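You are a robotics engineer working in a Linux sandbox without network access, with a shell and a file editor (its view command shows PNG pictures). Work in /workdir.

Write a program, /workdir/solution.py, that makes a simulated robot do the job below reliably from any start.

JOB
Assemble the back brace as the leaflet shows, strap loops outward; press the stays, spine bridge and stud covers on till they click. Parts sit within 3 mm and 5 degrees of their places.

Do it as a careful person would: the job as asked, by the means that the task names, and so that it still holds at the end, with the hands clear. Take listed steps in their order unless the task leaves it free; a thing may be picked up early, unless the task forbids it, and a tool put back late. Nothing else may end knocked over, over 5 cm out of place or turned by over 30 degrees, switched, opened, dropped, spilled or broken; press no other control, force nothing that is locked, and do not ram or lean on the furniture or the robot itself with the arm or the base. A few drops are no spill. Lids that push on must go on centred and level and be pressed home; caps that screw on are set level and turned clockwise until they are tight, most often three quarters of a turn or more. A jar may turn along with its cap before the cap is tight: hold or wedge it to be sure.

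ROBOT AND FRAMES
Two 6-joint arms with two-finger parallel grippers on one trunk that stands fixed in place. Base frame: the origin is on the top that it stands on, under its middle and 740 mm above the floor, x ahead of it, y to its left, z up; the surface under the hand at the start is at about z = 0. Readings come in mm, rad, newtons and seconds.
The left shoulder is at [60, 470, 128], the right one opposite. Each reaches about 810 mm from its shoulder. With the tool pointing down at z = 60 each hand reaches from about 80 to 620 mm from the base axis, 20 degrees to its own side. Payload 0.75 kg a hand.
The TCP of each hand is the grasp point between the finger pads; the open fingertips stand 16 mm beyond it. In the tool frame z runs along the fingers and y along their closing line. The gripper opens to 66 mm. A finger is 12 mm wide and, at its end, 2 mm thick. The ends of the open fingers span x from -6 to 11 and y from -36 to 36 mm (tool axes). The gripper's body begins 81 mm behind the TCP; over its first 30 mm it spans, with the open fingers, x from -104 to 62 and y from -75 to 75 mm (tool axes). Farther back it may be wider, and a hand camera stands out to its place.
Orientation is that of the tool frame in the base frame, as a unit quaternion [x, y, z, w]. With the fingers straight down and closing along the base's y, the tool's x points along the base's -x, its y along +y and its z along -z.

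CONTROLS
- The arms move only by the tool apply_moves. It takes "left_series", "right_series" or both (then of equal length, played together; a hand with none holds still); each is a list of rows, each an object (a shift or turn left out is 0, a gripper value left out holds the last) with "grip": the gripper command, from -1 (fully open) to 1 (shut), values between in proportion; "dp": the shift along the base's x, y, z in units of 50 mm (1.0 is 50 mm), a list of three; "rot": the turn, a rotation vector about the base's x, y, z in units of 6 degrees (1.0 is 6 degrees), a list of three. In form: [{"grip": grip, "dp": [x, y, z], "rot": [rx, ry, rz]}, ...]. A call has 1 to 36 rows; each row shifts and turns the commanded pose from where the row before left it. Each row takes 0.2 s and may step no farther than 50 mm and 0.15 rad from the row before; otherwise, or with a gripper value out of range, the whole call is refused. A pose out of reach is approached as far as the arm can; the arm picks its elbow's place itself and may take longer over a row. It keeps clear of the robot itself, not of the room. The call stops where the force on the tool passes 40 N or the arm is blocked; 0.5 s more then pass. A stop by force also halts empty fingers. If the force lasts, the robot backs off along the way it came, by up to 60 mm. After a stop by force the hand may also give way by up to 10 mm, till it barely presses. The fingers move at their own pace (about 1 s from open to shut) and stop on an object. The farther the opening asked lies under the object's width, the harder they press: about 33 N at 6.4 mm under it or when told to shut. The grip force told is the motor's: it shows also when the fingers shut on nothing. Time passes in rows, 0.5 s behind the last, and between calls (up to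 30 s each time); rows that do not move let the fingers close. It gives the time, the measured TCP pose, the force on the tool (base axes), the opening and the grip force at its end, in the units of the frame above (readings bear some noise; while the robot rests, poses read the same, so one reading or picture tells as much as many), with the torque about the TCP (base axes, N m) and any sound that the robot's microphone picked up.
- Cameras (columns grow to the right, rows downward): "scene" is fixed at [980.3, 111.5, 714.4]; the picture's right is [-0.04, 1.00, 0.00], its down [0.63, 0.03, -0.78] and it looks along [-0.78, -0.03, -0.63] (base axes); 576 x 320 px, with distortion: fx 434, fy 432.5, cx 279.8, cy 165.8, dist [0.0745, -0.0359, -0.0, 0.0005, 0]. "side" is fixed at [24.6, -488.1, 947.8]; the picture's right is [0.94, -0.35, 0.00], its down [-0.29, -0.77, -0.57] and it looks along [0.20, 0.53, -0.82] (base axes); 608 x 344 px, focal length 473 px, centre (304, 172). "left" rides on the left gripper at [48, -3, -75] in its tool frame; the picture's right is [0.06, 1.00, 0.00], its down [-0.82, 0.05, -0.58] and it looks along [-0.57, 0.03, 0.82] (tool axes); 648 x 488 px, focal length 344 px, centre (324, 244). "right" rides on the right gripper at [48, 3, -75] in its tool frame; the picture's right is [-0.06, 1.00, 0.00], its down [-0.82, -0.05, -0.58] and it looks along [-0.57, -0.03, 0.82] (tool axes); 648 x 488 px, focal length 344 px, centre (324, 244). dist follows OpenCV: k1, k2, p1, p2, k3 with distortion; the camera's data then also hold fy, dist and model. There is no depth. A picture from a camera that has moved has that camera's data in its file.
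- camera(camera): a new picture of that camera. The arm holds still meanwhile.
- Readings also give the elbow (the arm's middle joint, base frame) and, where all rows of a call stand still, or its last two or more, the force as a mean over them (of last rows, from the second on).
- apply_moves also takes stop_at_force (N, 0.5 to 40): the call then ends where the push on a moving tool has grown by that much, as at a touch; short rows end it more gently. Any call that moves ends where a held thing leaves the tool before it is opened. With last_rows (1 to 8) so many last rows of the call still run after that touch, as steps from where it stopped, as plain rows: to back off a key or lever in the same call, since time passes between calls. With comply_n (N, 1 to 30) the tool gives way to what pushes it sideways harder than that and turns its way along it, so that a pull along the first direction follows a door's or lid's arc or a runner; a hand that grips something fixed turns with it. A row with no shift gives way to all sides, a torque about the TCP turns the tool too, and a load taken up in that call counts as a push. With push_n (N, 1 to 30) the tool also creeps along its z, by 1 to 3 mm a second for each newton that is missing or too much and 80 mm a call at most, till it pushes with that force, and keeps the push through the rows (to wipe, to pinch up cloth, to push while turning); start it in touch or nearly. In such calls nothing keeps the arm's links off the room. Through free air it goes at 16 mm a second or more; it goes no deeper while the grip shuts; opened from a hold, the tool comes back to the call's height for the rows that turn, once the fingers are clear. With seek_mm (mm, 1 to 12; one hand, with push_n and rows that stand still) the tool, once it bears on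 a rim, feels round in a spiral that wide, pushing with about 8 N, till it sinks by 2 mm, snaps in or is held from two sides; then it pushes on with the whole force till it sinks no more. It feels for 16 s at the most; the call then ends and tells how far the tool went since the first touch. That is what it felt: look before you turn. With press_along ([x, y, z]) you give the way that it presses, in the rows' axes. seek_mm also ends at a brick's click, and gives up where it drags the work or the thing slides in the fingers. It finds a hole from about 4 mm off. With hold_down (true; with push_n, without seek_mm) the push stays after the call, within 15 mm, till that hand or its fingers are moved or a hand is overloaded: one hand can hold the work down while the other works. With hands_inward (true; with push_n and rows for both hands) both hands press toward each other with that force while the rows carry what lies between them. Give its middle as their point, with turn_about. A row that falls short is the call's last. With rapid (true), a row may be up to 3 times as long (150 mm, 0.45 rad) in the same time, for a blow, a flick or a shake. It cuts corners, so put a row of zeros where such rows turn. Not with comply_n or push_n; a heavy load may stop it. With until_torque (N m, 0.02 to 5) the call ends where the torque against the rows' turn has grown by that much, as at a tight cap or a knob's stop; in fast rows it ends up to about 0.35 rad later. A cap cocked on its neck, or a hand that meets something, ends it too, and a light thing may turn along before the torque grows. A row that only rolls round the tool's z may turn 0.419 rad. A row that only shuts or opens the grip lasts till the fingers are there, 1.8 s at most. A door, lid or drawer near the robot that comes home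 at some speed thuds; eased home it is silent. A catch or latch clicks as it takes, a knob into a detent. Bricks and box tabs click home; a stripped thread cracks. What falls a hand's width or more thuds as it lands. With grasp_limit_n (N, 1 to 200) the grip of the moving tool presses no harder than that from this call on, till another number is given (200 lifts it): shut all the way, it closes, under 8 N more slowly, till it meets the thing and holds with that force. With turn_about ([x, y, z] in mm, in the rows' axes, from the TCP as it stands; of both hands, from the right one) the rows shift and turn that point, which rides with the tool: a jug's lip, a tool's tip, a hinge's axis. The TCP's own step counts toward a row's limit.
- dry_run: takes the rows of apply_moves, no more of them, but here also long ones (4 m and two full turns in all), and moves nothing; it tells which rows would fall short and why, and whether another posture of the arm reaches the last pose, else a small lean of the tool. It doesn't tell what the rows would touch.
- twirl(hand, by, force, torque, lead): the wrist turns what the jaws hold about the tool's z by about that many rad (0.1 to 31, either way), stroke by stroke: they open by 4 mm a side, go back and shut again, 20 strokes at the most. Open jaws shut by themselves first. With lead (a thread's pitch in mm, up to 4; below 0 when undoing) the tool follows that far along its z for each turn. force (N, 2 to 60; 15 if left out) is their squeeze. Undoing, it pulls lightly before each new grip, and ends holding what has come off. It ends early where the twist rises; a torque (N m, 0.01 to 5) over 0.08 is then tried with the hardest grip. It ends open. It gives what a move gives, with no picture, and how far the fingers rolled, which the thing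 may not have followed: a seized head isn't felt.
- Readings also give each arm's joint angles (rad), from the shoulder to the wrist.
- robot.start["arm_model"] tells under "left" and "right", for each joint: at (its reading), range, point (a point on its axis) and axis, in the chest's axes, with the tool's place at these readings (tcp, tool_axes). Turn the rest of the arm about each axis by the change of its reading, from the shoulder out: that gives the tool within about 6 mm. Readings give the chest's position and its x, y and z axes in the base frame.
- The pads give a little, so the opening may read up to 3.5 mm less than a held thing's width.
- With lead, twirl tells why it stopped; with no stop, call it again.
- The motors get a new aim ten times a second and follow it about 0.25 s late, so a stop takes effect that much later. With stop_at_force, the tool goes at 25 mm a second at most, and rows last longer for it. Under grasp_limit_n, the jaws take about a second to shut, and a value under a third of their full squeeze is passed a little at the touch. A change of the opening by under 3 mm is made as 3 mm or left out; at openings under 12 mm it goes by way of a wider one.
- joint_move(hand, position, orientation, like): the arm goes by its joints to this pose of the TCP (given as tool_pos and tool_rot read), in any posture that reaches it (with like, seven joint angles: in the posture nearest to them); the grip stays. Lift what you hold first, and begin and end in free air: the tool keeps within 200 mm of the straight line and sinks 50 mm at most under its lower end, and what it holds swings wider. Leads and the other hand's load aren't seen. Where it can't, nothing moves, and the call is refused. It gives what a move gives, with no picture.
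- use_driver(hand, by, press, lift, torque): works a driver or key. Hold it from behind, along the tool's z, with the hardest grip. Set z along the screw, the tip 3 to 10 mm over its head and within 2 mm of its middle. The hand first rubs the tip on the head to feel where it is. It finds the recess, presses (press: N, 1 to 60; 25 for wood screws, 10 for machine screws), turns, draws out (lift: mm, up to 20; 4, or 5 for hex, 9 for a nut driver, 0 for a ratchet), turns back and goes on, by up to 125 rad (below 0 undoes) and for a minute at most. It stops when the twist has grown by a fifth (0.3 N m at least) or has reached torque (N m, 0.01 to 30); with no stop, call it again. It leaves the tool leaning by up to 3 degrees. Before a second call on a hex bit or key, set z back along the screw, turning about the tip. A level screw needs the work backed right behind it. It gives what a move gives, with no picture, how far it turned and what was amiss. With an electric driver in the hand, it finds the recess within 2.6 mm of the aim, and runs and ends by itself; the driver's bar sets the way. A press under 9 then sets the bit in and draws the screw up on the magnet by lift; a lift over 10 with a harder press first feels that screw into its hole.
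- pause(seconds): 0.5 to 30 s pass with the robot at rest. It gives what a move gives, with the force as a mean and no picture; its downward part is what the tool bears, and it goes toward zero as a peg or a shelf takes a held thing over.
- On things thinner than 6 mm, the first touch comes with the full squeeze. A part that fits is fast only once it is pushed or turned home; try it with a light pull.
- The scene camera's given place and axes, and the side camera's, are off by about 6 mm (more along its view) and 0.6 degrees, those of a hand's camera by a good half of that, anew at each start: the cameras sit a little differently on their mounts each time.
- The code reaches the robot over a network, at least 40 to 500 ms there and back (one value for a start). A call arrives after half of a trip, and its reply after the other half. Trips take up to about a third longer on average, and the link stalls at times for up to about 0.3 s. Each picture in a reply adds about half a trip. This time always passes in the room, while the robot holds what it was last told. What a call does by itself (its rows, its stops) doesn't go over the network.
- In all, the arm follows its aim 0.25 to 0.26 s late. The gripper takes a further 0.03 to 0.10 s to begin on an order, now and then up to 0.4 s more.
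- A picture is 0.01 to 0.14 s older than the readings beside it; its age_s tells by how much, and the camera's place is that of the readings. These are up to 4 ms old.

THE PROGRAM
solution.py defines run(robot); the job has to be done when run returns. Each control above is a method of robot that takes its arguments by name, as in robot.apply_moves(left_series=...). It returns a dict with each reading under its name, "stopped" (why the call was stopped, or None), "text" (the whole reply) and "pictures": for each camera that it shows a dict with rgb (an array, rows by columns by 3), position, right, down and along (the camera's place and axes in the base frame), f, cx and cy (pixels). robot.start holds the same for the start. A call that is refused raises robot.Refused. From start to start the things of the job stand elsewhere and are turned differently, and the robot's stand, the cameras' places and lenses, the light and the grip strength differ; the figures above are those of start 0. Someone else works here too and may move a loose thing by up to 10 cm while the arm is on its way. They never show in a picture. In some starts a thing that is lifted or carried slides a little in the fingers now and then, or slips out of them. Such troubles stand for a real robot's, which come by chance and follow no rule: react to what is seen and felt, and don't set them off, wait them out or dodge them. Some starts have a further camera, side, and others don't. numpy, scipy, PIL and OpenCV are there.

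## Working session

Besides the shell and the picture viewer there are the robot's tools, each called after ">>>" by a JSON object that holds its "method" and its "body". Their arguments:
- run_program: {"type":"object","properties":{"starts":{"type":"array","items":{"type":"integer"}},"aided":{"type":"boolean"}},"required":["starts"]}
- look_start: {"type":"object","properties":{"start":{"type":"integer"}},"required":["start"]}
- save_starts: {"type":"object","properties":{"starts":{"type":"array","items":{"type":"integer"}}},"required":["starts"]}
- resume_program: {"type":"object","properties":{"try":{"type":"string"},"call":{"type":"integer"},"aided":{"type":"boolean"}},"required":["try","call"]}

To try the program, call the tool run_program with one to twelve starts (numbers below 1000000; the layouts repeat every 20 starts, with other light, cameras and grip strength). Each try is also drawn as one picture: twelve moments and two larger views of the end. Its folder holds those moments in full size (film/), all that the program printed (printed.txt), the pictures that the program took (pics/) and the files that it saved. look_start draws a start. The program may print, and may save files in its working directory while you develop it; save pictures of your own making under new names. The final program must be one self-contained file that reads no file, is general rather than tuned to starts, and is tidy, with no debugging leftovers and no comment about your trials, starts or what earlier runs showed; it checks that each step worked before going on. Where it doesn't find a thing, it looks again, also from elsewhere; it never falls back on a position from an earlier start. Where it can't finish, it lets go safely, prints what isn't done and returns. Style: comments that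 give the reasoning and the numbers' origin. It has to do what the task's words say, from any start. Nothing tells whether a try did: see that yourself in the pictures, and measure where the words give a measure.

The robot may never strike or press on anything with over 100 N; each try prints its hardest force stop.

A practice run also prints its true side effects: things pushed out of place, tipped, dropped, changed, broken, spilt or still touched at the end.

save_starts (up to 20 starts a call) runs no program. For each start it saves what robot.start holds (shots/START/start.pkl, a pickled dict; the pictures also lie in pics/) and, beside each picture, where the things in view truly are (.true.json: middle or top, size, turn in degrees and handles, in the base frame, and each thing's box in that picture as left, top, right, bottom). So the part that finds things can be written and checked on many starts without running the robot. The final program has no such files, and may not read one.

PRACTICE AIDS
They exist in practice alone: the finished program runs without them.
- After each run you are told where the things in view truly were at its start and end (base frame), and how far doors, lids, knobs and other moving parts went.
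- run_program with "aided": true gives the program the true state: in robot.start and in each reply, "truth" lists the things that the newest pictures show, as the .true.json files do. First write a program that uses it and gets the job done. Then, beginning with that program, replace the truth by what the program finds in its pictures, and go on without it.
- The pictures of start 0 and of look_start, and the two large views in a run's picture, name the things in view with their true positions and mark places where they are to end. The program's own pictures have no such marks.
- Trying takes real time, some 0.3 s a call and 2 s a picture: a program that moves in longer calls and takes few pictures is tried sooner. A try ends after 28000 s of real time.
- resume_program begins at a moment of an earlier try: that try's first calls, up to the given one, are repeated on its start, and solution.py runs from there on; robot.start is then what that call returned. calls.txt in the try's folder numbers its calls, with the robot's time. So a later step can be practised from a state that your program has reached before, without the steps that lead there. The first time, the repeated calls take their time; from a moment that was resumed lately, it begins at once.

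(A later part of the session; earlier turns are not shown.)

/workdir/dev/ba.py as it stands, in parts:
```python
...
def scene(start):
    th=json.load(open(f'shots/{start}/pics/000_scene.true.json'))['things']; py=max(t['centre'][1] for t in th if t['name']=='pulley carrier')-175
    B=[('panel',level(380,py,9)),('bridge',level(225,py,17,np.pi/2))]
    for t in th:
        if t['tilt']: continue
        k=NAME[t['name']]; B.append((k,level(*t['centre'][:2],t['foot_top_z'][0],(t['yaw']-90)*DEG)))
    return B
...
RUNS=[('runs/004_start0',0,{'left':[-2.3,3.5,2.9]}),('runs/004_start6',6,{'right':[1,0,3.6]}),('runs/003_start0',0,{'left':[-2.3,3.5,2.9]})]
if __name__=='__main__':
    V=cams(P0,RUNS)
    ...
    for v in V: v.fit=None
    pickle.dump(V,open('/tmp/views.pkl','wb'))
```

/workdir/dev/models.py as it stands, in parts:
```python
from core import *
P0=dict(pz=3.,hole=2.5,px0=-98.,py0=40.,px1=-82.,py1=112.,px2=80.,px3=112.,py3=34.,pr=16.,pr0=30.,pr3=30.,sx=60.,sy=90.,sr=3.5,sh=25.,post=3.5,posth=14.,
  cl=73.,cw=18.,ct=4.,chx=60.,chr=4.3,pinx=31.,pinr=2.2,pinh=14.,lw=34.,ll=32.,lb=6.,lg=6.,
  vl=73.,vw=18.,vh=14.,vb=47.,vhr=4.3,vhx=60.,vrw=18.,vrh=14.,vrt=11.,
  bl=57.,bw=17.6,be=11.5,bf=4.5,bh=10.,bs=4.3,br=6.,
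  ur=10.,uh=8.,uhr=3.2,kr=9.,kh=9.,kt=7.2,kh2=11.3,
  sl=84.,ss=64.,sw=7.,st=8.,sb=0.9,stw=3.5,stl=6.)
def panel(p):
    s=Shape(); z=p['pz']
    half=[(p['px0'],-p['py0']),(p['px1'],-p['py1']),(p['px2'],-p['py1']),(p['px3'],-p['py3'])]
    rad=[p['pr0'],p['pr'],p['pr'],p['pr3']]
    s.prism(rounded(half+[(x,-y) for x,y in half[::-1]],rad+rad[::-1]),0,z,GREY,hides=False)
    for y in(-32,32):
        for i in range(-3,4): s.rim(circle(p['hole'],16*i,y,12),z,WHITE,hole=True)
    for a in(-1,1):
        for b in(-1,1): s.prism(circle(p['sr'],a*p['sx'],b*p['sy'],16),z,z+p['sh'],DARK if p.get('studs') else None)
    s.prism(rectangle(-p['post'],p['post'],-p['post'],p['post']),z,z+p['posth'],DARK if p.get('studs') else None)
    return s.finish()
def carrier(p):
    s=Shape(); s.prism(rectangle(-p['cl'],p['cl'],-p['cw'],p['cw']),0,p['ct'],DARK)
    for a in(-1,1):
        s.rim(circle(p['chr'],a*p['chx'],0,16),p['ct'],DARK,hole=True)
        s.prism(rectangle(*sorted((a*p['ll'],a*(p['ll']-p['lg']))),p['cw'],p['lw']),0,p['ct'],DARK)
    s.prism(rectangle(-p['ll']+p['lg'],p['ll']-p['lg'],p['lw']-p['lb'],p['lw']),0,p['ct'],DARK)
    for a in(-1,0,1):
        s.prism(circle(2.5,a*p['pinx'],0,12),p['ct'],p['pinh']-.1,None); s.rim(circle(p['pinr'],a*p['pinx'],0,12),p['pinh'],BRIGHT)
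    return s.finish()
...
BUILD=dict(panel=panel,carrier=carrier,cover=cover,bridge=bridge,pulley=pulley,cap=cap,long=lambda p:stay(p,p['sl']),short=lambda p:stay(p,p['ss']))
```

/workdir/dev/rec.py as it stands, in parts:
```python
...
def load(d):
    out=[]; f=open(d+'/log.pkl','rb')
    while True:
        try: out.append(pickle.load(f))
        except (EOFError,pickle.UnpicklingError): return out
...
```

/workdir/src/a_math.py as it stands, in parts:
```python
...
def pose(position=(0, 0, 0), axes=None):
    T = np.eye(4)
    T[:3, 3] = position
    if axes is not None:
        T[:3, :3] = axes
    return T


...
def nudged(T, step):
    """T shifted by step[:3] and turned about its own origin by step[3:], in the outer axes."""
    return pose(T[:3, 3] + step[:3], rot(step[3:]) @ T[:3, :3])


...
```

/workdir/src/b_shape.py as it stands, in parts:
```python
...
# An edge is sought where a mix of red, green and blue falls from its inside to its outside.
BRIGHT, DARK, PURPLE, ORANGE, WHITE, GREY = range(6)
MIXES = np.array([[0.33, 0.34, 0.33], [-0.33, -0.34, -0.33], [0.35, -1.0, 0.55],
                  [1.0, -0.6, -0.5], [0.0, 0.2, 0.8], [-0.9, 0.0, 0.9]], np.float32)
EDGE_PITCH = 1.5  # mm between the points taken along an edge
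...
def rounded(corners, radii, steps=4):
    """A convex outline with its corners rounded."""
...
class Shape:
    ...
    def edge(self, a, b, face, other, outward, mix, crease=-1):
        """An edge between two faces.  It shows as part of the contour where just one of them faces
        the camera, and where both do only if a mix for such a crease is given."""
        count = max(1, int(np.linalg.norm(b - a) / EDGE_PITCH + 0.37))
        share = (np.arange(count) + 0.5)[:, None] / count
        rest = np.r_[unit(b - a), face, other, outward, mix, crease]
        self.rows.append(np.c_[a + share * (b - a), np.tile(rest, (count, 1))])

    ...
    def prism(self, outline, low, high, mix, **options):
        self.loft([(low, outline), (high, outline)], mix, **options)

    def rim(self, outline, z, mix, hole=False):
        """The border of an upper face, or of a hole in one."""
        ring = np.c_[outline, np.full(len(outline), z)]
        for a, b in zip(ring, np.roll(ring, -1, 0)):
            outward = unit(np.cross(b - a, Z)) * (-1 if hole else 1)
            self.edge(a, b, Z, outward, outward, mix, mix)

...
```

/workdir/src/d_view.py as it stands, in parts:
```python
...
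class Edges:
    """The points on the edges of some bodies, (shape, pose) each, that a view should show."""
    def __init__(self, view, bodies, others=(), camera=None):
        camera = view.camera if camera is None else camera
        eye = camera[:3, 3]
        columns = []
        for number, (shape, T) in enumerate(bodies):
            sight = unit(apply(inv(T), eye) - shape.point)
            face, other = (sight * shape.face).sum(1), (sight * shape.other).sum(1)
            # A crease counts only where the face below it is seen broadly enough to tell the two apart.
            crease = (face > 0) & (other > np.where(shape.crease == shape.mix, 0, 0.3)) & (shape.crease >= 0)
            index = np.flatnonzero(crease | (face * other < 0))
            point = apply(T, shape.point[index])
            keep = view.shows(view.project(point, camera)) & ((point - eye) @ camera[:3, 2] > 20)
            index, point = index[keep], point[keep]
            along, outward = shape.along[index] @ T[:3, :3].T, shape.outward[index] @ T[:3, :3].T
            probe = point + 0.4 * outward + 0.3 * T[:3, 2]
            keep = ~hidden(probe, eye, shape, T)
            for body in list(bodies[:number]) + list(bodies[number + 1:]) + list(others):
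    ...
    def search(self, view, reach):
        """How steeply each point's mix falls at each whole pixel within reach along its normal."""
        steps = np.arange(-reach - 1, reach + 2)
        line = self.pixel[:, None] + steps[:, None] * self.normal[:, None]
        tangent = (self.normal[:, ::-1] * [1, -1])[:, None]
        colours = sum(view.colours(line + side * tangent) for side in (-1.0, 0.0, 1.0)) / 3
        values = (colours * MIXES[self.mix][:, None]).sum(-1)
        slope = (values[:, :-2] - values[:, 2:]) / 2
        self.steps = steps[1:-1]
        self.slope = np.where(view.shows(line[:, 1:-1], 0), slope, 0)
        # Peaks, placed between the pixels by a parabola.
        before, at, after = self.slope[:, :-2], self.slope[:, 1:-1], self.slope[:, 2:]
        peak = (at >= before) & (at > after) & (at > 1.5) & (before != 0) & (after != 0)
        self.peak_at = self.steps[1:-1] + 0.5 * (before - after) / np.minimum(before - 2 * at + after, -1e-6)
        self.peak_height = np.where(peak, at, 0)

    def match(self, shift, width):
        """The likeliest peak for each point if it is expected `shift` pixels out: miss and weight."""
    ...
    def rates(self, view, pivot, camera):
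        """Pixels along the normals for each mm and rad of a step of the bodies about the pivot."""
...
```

View /tmp/a.png

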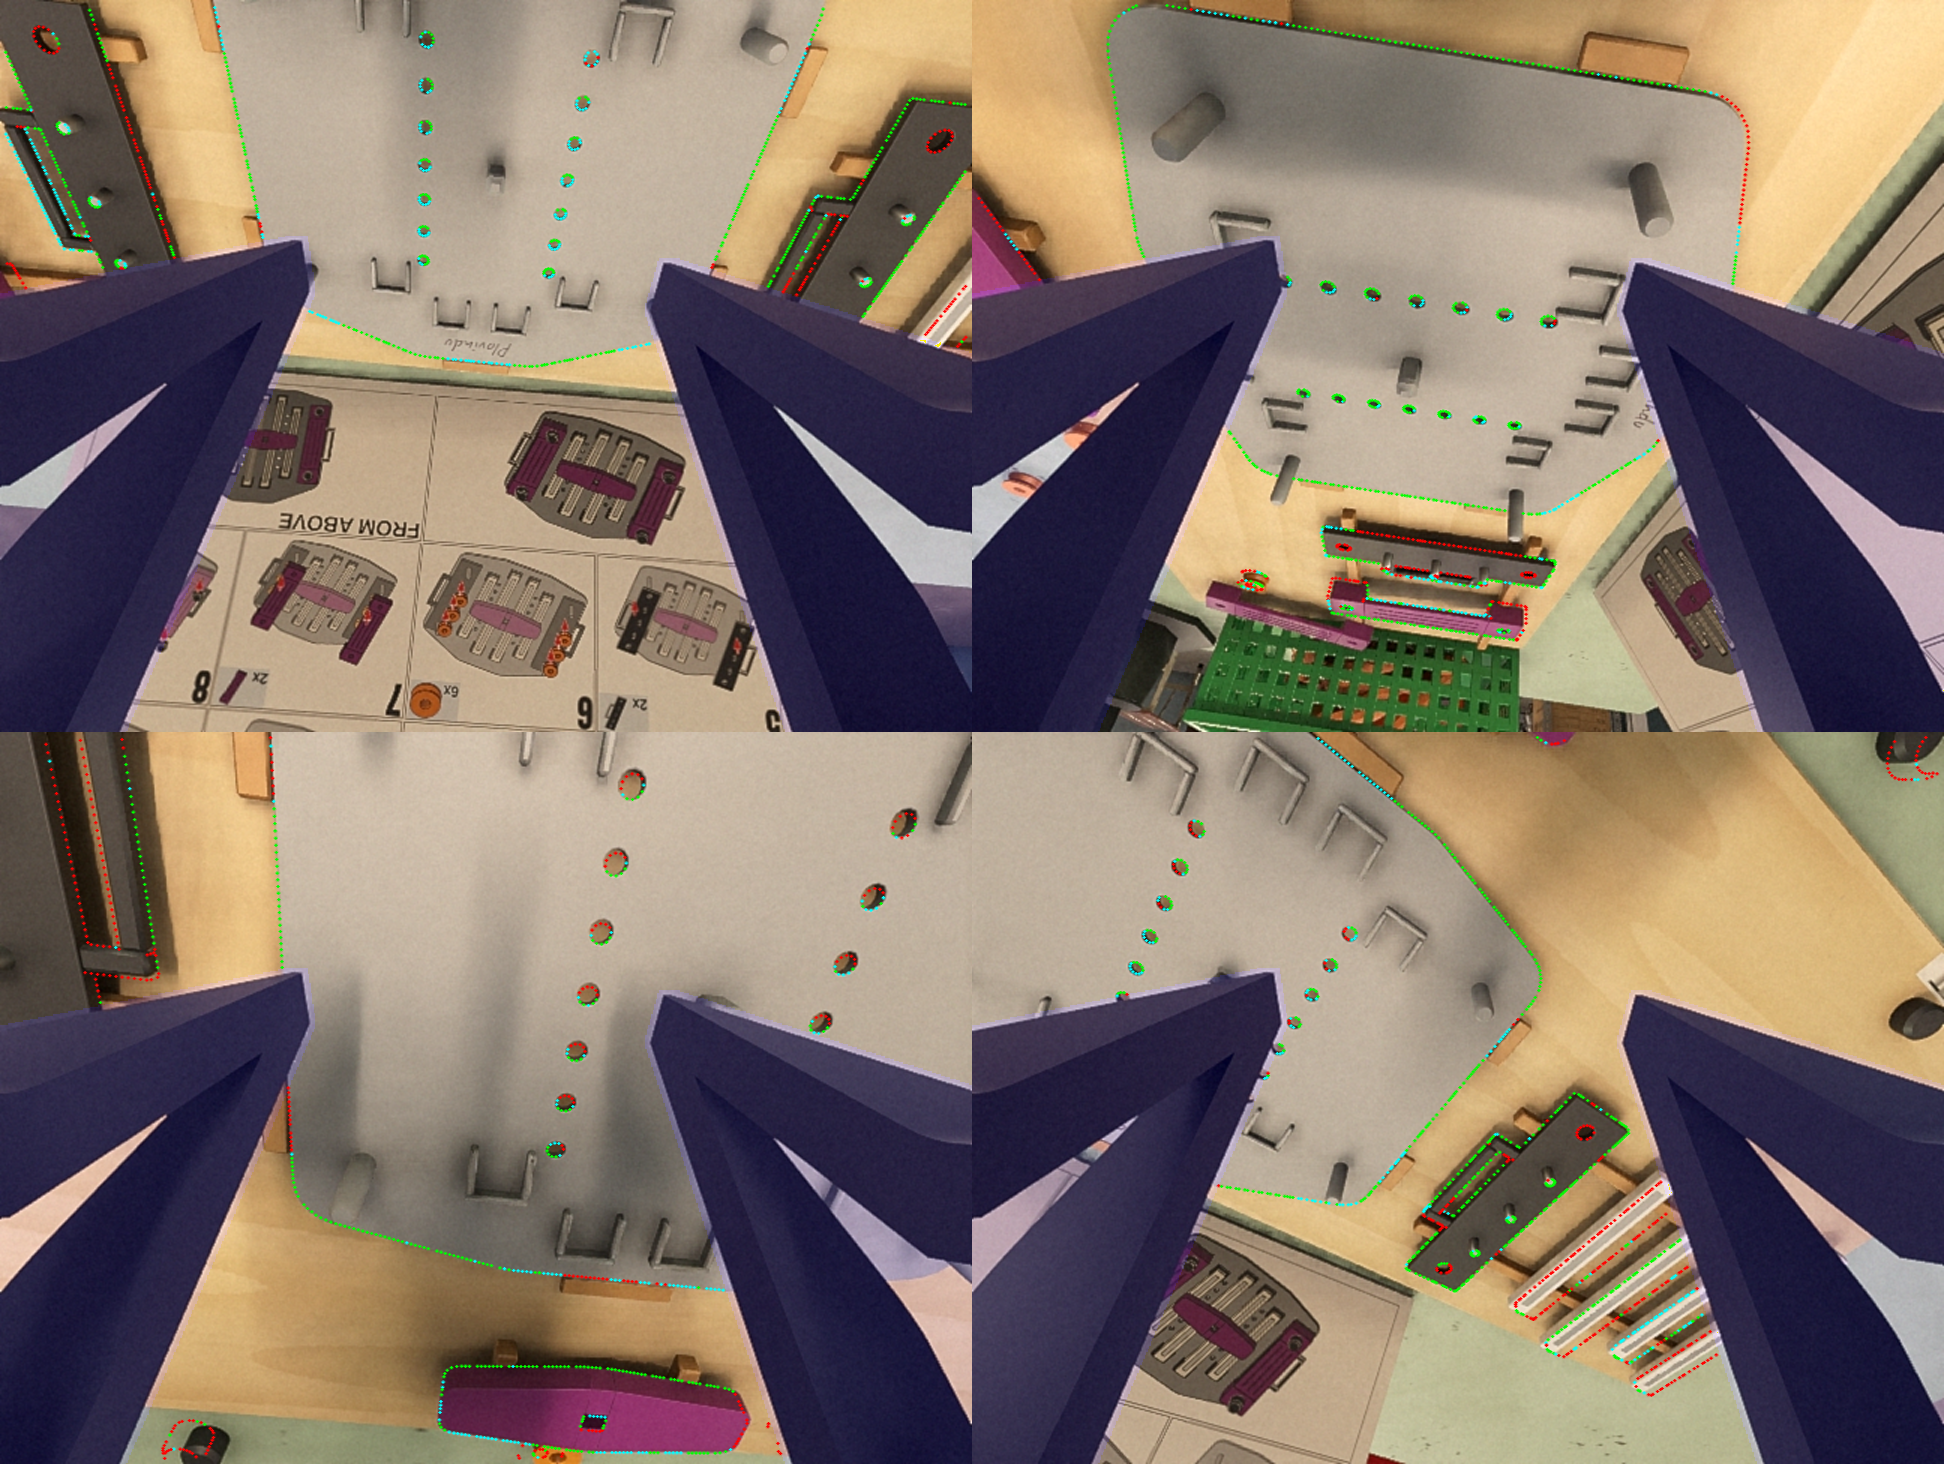

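```bash
cd /workdir; python3 - <<'E'
import re
s=open('src/b_shape.py').read()
s=s.replace('''BRIGHT, DARK, PURPLE, ORANGE, WHITE, GREY = range(6)''','''# EITHER stands for a change of brightness in either direction.
BRIGHT, DARK, PURPLE, ORANGE, WHITE, GREY, EITHER = range(7)''').replace('''[-0.9, 0.0, 0.9]], np.float32)''','''[-0.9, 0.0, 0.9], [0.33, 0.34, 0.33]], np.float32)''')
s=s.replace('''def rim(self, outline, z, mix, hole=False):''','''def rim(self, outline, z, mix, crease=None, hole=False):''').replace('self.edge(a, b, Z, outward, outward, mix, mix)','self.edge(a, b, Z, outward, outward, mix, mix if crease is None else crease)')
open('src/b_shape.py','w').write(s)
s=open('src/d_view.py').read()
s=s.replace('''        self.steps = steps[1:-1]''','''        slope = np.where((self.mix == EITHER)[:, None], np.abs(slope), slope)
        self.steps = steps[1:-1]''')
s=s.replace('np.where(shape.crease == shape.mix, 0, 0.3)','np.where(shape.crease == shape.mix, 0, 0.2)')
open('src/d_view.py','w').write(s)
s=open('dev/models.py').read()
s=s.replace("s.prism(rounded(half+[(x,-y) for x,y in half[::-1]],rad+rad[::-1]),0,z,GREY,hides=False)","s.rim(rounded(half+[(x,-y) for x,y in half[::-1]],rad+rad[::-1]),z,GREY,crease=BRIGHT)")
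s=s.replace("(p['px1'],-p['py1']),(p['px2'],-p['py1'])","(p['px1'],-p['py1']),(p['px2'],-p['py2'])").replace("px2=80.,","px2=80.,py2=112.,pr2=16.,").replace("rad=[p['pr0'],p['pr'],p['pr'],p['pr3']]","rad=[p['pr0'],p['pr'],p['pr2'],p['pr3']]")
s=s.replace("-p['cw'],p['cw']),0,p['ct'],DARK)","-p['cw'],p['cw']),0,p['ct'],DARK,crease=BRIGHT)").replace("p['ct'],DARK,hole=True)","p['ct'],EITHER,crease=BRIGHT,hole=True)")
s=s.replace("p['cw'],p['lw']),0,p['ct'],DARK)","p['cw'],p['lw']),p['lz0'],p['lz1'],DARK)").replace("p['lw']-p['lb'],p['lw']),0,p['ct'],DARK)","p['lw']-p['lb'],p['lw']),p['lz0'],p['lz1'],DARK)").replace("ll=32.,","ll=32.,lz0=0.3,lz1=3.7,")
s=s.replace("DARK if p.get('studs') else None","EITHER if p.get('studs') else None")
open('dev/models.py','w').write(s)
E
cat > dev/ba2.py <<'E'
from ba import *
def adjust(V,p,names,free,iters=6,verbose=True):
    starts=sorted({v.start for v in V}); B={s:scene(s) for s in starts}
    keys=[(s,i) for s in starts for i in range(len(B[s]))]; off={k:np.zeros(3) for k in keys}
    n0=len(names); n1=n0+3*len(keys); N=n1+6*len(V)
    for it,width in enumerate([2.5,2,1.5,1,0.8,0.6,0.6,0.6][-iters:]):
        S={k:f(p) for k,f in BUILD.items()}; D={k:np.zeros((len(S[k].point),3,n0)) for k in S}
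        for j,n in enumerate(names):
            for k,f in BUILD.items():
                if not any(n in str(c) for c in(f.__code__.co_consts if k not in('long','short') else ('sl','ss','sw','st','sb'))): continue
                for e in(1e-3,-1e-3):
                    s2=f({**p,n:p[n]+e})
                    if len(s2.point)==len(S[k].point): D[k][:,:,j]=(s2.point-S[k].point)/e; break
        H=np.zeros((N,N)); g=np.zeros(N); st={k:[] for k in S}
        for vi,v in enumerate(V):
            b=[(S[k],pose(off[(v.start,i)])@T) for i,(k,T) in enumerate(B[v.start])]
            e=Edges(v,b); e.search(v,7); m,w=e.match(np.zeros(len(e)),width); R=e.rates(v,v.camera[:3,3],v.camera)
            J=np.zeros((len(e),N)); J[:,n1+6*vi:n1+6*vi+6]=-R
            for i,(k,T) in enumerate(B[v.start]):
                s=e.body==i
                J[s,:n0]=np.einsum('ni,nij->nj',R[s,:3]@T[:3,:3],D[k][e.index[s]]); c=n0+3*keys.index((v.start,i)); J[s,c:c+3]=R[s,:3]; st[k]+=list(m[s])
            H+=(J.T*w)@J; g+=(J.T*w)@m
        pr=np.r_[np.full(n0,1.),np.concatenate([1/np.array(free(B[s][i][0]))**2 for s,i in keys]),np.tile([.01]*3+[100]*3,len(V))]
        g[n0:n1]-=pr[n0:n1]*np.concatenate([off[k] for k in keys])
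        d=np.linalg.solve(H+np.diag(pr),g)
        for j,n in enumerate(names): p[n]+=d[j]
        for c,k in enumerate(keys): off[k]+=d[n0+3*c:n0+3*c+3]
        for vi,v in enumerate(V): v.camera=nudged(v.camera,d[n1+6*vi:n1+6*vi+6])
    sd=np.sqrt(np.diag(np.linalg.inv(H+np.diag(pr))))
    print(' '.join(f"{n}={p[n]:.2f}({sd[j]:.2f})" for j,n in enumerate(names)))
    print({k:(len(m),round(float(np.mean(np.abs(m)<1.2)),2),round(float(np.median(np.abs(m))),2)) for k,m in st.items() if m})
    print([(k[0],B[k[0]][k[1]][0],off[k].round(1).tolist()) for k in keys if abs(off[k]).max()>0.3])
    return p
if __name__=='__main__':
    V=pickle.load(open('/tmp/views.pkl','rb')); p=dict(P0)
    V=[v for i,v in enumerate(V) if not('004' in v.path and (int(v.path.split('/')[-1][:3])>90 or 6<int(v.path.split('/')[-1][:3])<17))]
    names=[n for n in p if n not in('sx','sy','sr','sh','post','posth','stw','stl','pr0','pr3')]
    free=lambda k:{'panel':[1,.3,.001],'bridge':[1,.3,1],'pulley':[.3,.3,.3],'cap':[.3,.3,.3]}.get(k,[.03,.3,.03])
    adjust(V,p,names,free,8); adjust(V,p,names,free,6)
    pickle.dump((V,p),open('/tmp/views2.pkl','wb'))
E
cd /workdir; time python3 dev/ba2.py
```

```text
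pz=3.49(0.06) hole=2.83(0.01) px0=-98.00(0.04) py0=39.54(0.19) px1=-81.91(0.05) py1=111.97(0.04) px2=77.85(0.06) py2=111.95(0.04) pr2=16.24(0.25) px3=112.38(0.05) py3=33.71(0.12) pr=15.94(0.17) cl=72.73(0.04) cw=17.83(0.01) ct=4.30(0.04) chx=59.87(0.05) chr=4.50(0.03) pinx=30.96(0.04) pinr=2.33(0.02) pinh=13.59(0.05) lw=33.95(0.04) ll=31.89(0.04) lz0=0.83(0.06) lz1=3.51(0.06) lb=6.04(0.06) lg=5.96(0.07) vl=70.58(0.09) vw=17.09(0.17) vh=16.04(0.14) vb=47.83(0.17) vhr=3.95(0.10) vhx=58.35(0.14) vrw=16.82(0.28) vrh=16.24(0.20) vrt=12.64(0.20) bl=57.70(0.05) bw=17.74(0.05) be=11.74(0.04) bf=4.20(0.43) bh=8.69(0.06) bs=4.34(0.03) br=5.75(0.16) ur=9.95(0.09) uh=9.00(0.14) uhr=4.57(0.18) kr=9.29(0.09) kh=6.93(0.52) kt=7.16(0.07) kh2=9.84(0.24) sl=83.83(0.13) ss=63.72(0.12) sw=6.86(0.03) st=6.85(0.08) sb=0.03(0.04)
{'panel': (18200, 0.96, 0.15), 'carrier': (14460, 0.78, 0.21), 'cover': (2200, 0.68, 0.52), 'bridge': (3852, 0.99, 0.14), 'pulley': (2962, 0.23, 3.91), 'cap': (962, 0.31, 2.87), 'long': (3390, 0.59, 0.86), 'short': (3558, 0.56, 0.98)}
[(0, 'pulley', [0.2, -0.3, 0.7]), (0, 'pulley', [0.1, -0.2, 0.4]), (0, 'long', [0.0, 0.5, 0.0]), (0, 'short', [0.0, -0.7, -0.0]), (0, 'cap', [-0.5, -0.1, -0.0]), (6, 'panel', [0.1, 0.8, 0.0]), (6, 'bridge', [0.1, 0.6, -0.4]), (6, 'carrier', [0.0, 0.9, -0.0]), (6, 'cover', [-0.0, -1.7, 0.0]), (6, 'carrier', [0.0, 0.7, 0.0]), (6, 'long', [0.0, -0.3, -0.0]), (6, 'short', [0.0, -0.4, -0.0]), (6, 'cap', [-0.2, -0.3, -0.5])]
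pz=3.49(0.06) hole=2.83(0.01) px0=-97.98(0.04) py0=39.53(0.19) px1=-81.90(0.05) py1=111.95(0.04) px2=77.85(0.06) py2=111.95(0.04) pr2=16.29(0.25) px3=112.38(0.05) py3=33.69(0.12) pr=15.94(0.17) cl=72.73(0.04) cw=17.83(0.01) ct=4.30(0.04) chx=59.87(0.05) chr=4.50(0.03) pinx=30.96(0.04) pinr=2.33(0.02) pinh=13.59(0.05) lw=33.95(0.04) ll=31.89(0.04) lz0=0.84(0.06) lz1=3.52(0.06) lb=6.04(0.06) lg=5.97(0.07) vl=70.54(0.09) vw=17.17(0.17) vh=16.16(0.14) vb=47.81(0.16) vhr=3.95(0.10) vhx=58.30(0.14) vrw=16.71(0.28) vrh=16.44(0.20) vrt=12.71(0.21) bl=57.70(0.05) bw=17.75(0.05) be=11.74(0.03) bf=4.20(0.43) bh=8.68(0.06) bs=4.33(0.03) br=5.77(0.16) ur=9.88(0.09) uh=9.34(0.15) uhr=5.07(0.18) kr=9.25(0.10) kh=6.74(0.53) kt=7.19(0.07) kh2=9.44(0.27) sl=83.76(0.15) ss=63.59(0.13) sw=6.78(0.03) st=6.86(0.14) sb=-0.11(0.12)
{'panel': (18178, 0.96, 0.14), 'carrier': (14480, 0.78, 0.21), 'cover': (2176, 0.69, 0.53), 'bridge': (3840, 0.99, 0.14), 'pulley': (2982, 0.22, 3.75), 'cap': (961, 0.29, 2.91), 'long': (2311, 0.67, 0.59), 'short': (2401, 0.65, 0.58)}
[(0, 'pulley', [0.1, -0.2, 0.3]), (0, 'short', [-0.0, 0.3, 0.0]), (0, 'long', [-0.0, 0.5, 0.0]), (0, 'short', [0.0, -0.6, -0.0]), (0, 'cap', [-0.3, -0.0, -0.0]), (6, 'panel', [0.1, 0.7, 0.0]), (6, 'bridge', [0.1, 0.6, -0.4]), (6, 'carrier', [0.0, 0.9, -0.0]), (6, 'cover', [-0.0, -1.6, 0.0]), (6, 'carrier', [0.0, 0.6, 0.0]), (6, 'long', [0.0, -0.4, -0.0]), (6, 'short', [0.0, -0.3, -0.0]), (6, 'cap', [-0.1, -0.2, -0.4])]
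real	0m24.821s
user	0m43.786s
sys	0m0.807s
```

```bash
cd /workdir && ls && wc -l src/*.py dev/*.py && cat src/a_math.py src/b_shape.py
```

```text
crop.py
dev
mont.py
pics
runs
shots
show.py
solution.py
src
start0
   76 src/a_math.py
  105 src/b_shape.py
  190 src/d_view.py
   38 src/e_fingers.py
   40 dev/ba.py
   40 dev/ba2.py
   29 dev/core.py
   59 dev/fitfinger.py
   34 dev/geo.py
   29 dev/kin.py
   47 dev/models.py
   19 dev/plot.py
   35 dev/pnp0.py
   44 dev/rec.py
  785 total
import cv2
import numpy as np
from scipy.spatial import ConvexHull
from scipy.spatial.transform import Rotation

# ----------------------------------------------------------------------------------------------
# Poses.  Lengths are in mm and angles in rad; a pose is a 4 x 4 matrix.
# ----------------------------------------------------------------------------------------------

X, Y, Z = np.eye(3)
DEG = np.pi / 180


def unit(v):
    v = np.asarray(v, float)
    return v / np.maximum(np.linalg.norm(v, axis=-1, keepdims=True), 1e-12)


def wrap(angle, period=2 * np.pi):
    return (angle + period / 2) % period - period / 2


def rot(vector):
    return cv2.Rodrigues(np.asarray(vector, float))[0]


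def rotvec(matrix):
    return Rotation.from_matrix(matrix).as_rotvec()


def pose(position=(0, 0, 0), axes=None):
    T = np.eye(4)
    T[:3, 3] = position
    if axes is not None:
        T[:3, :3] = axes
    return T


def level(x, y, z, yaw=0.0):
    return pose((x, y, z), rot(Z * yaw))


def inv(T):
    return pose(-T[:3, :3].T @ T[:3, 3], T[:3, :3].T)


def apply(T, points):
    return np.asarray(points, float) @ T[:3, :3].T + T[:3, 3]


def nudged(T, step):
    """T shifted by step[:3] and turned about its own origin by step[3:], in the outer axes."""
    return pose(T[:3, 3] + step[:3], rot(step[3:]) @ T[:3, :3])


def gap(T, start):
    """The step for which nudged(start, step) is T."""
    return np.r_[T[:3, 3] - start[:3, 3], rotvec(T[:3, :3] @ start[:3, :3].T)]


def raised(T, height):
    return pose(T[:3, 3] + Z * height, T[:3, :3])


def yaw_of(T):
    return np.arctan2(T[1, 0], T[0, 0])


def tilt_of(T):
    return np.arccos(np.clip(T[2, 2], -1, 1))


def spread(*sigmas):
    """Covariance of a step from three standard deviations in mm and three in degrees."""
    return np.diag((np.array(sigmas, float) * [1, 1, 1, DEG, DEG, DEG]) ** 2)


# ----------------------------------------------------------------------------------------------
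# Shapes: edges to match against pictures, and convex solids that hide what lies behind them.
# ----------------------------------------------------------------------------------------------

# An edge is sought where a mix of red, green and blue falls from its inside to its outside.
# EITHER stands for a change of brightness in either direction.
BRIGHT, DARK, PURPLE, ORANGE, WHITE, GREY, EITHER = range(7)
MIXES = np.array([[0.33, 0.34, 0.33], [-0.33, -0.34, -0.33], [0.35, -1.0, 0.55],
                  [1.0, -0.6, -0.5], [0.0, 0.2, 0.8], [-0.9, 0.0, 0.9], [0.33, 0.34, 0.33]], np.float32)
EDGE_PITCH = 1.5  # mm between the points taken along an edge


def circle(radius, x=0.0, y=0.0, corners=24):
    angles = np.arange(corners) * 2 * np.pi / corners
    radius = radius / np.cos(np.pi / corners)  # puts the middles of the sides on the circle
    return np.c_[x + radius * np.cos(angles), y + radius * np.sin(angles)]


def rectangle(x0, x1, y0, y1):
    return np.array([[x0, y0], [x1, y0], [x1, y1], [x0, y1]], float)


def rounded(corners, radii, steps=4):
    """A convex outline with its corners rounded."""
    corners = np.asarray(corners, float)
    points = []
    for i, radius in enumerate(radii):
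        a, b = unit(corners[i - 1] - corners[i]), unit(corners[(i + 1) % len(radii)] - corners[i])
        if not radius:
            points.append(corners[i])
            continue
        centre = corners[i] + unit(a + b) * radius / np.sin(np.arccos(a @ b) / 2)
        first = np.arctan2(a[0], -a[1])
        for angle in first + np.linspace(0, np.pi - np.arccos(a @ b), steps + 1):
            points.append(centre + radius * np.array([np.cos(angle), np.sin(angle)]))
    return np.array(points)


class Shape:
    """Outlines run anticlockwise seen from above; z = 0 is the underside."""

    def __init__(self):
        self.rows = []
        self.solids = []
        self.corners = []

    def edge(self, a, b, face, other, outward, mix, crease=-1):
        """An edge between two faces.  It shows as part of the contour where just one of them faces
        the camera, and where both do only if a mix for such a crease is given."""
        count = max(1, int(np.linalg.norm(b - a) / EDGE_PITCH + 0.37))
        share = (np.arange(count) + 0.5)[:, None] / count
        rest = np.r_[unit(b - a), face, other, outward, mix, crease]
        self.rows.append(np.c_[a + share * (b - a), np.tile(rest, (count, 1))])

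    def solid(self, points):
        planes = ConvexHull(points).equations
        self.solids.append(planes[np.unique(planes.round(3), axis=0, return_index=True)[1]])
        self.corners.append(np.asarray(points, float))

    def loft(self, rings, mix, crease=-1, hides=True, upright=True):
        """A solid through rings of (height, outline), from the bottom up."""
        rings = [np.c_[outline, np.full(len(outline), z)] for z, outline in rings]
        if hides:
            self.solid(np.vstack(rings))
        if mix is None:
            return
        count = len(rings[0])
        along = np.roll(rings[0], -1, 0) - rings[0]
        outward = unit(np.cross(along, Z))
        sides = [unit(np.cross(along, high - low)) for low, high in zip(rings, rings[1:])]
        faces = [np.tile(-Z, (count, 1))] + sides + [np.tile(Z, (count, 1))]
        for k, ring in enumerate(rings):
            for i in range(count):
                self.edge(ring[i], ring[(i + 1) % count], faces[k + 1][i], faces[k][i], outward[i],
                          mix, crease if k == len(sides) else -1)
                if upright and k < len(sides):
                    self.edge(ring[i], rings[k + 1][i], sides[k][i - 1], sides[k][i],
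                              unit(outward[i - 1] + outward[i]), mix)

    def prism(self, outline, low, high, mix, **options):
        self.loft([(low, outline), (high, outline)], mix, **options)

    def rim(self, outline, z, mix, crease=None, hole=False):
        """The border of an upper face, or of a hole in one."""
        ring = np.c_[outline, np.full(len(outline), z)]
        for a, b in zip(ring, np.roll(ring, -1, 0)):
            outward = unit(np.cross(b - a, Z)) * (-1 if hole else 1)
            self.edge(a, b, Z, outward, outward, mix, mix if crease is None else crease)

    def finish(self):
        """Drops the edges along which one solid merely joins another."""
        rows = np.vstack(self.rows)
        keep = np.ones(len(rows), bool)
        for planes in self.solids:
            here = (rows[:, :3] @ planes[:, :3].T + planes[:, 3]).max(1)
            beyond = ((rows[:, :3] + 0.3 * rows[:, 12:15]) @ planes[:, :3].T + planes[:, 3]).max(1)
            on_side = (np.abs(rows[:, :3] @ planes[:, :3].T + planes[:, 3])
                       + 9 * (np.abs(planes[:, 2]) > 0.9)).min(1) < 0.05
            keep &= ~((beyond < 0.01) & (on_side | (here < -0.05)))
        rows = rows[keep]
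        self.point, self.along, self.face, self.other, self.outward = np.split(rows[:, :15], 5, 1)
        self.mix, self.crease = rows[:, 15:].astype(int).T
        return self
```

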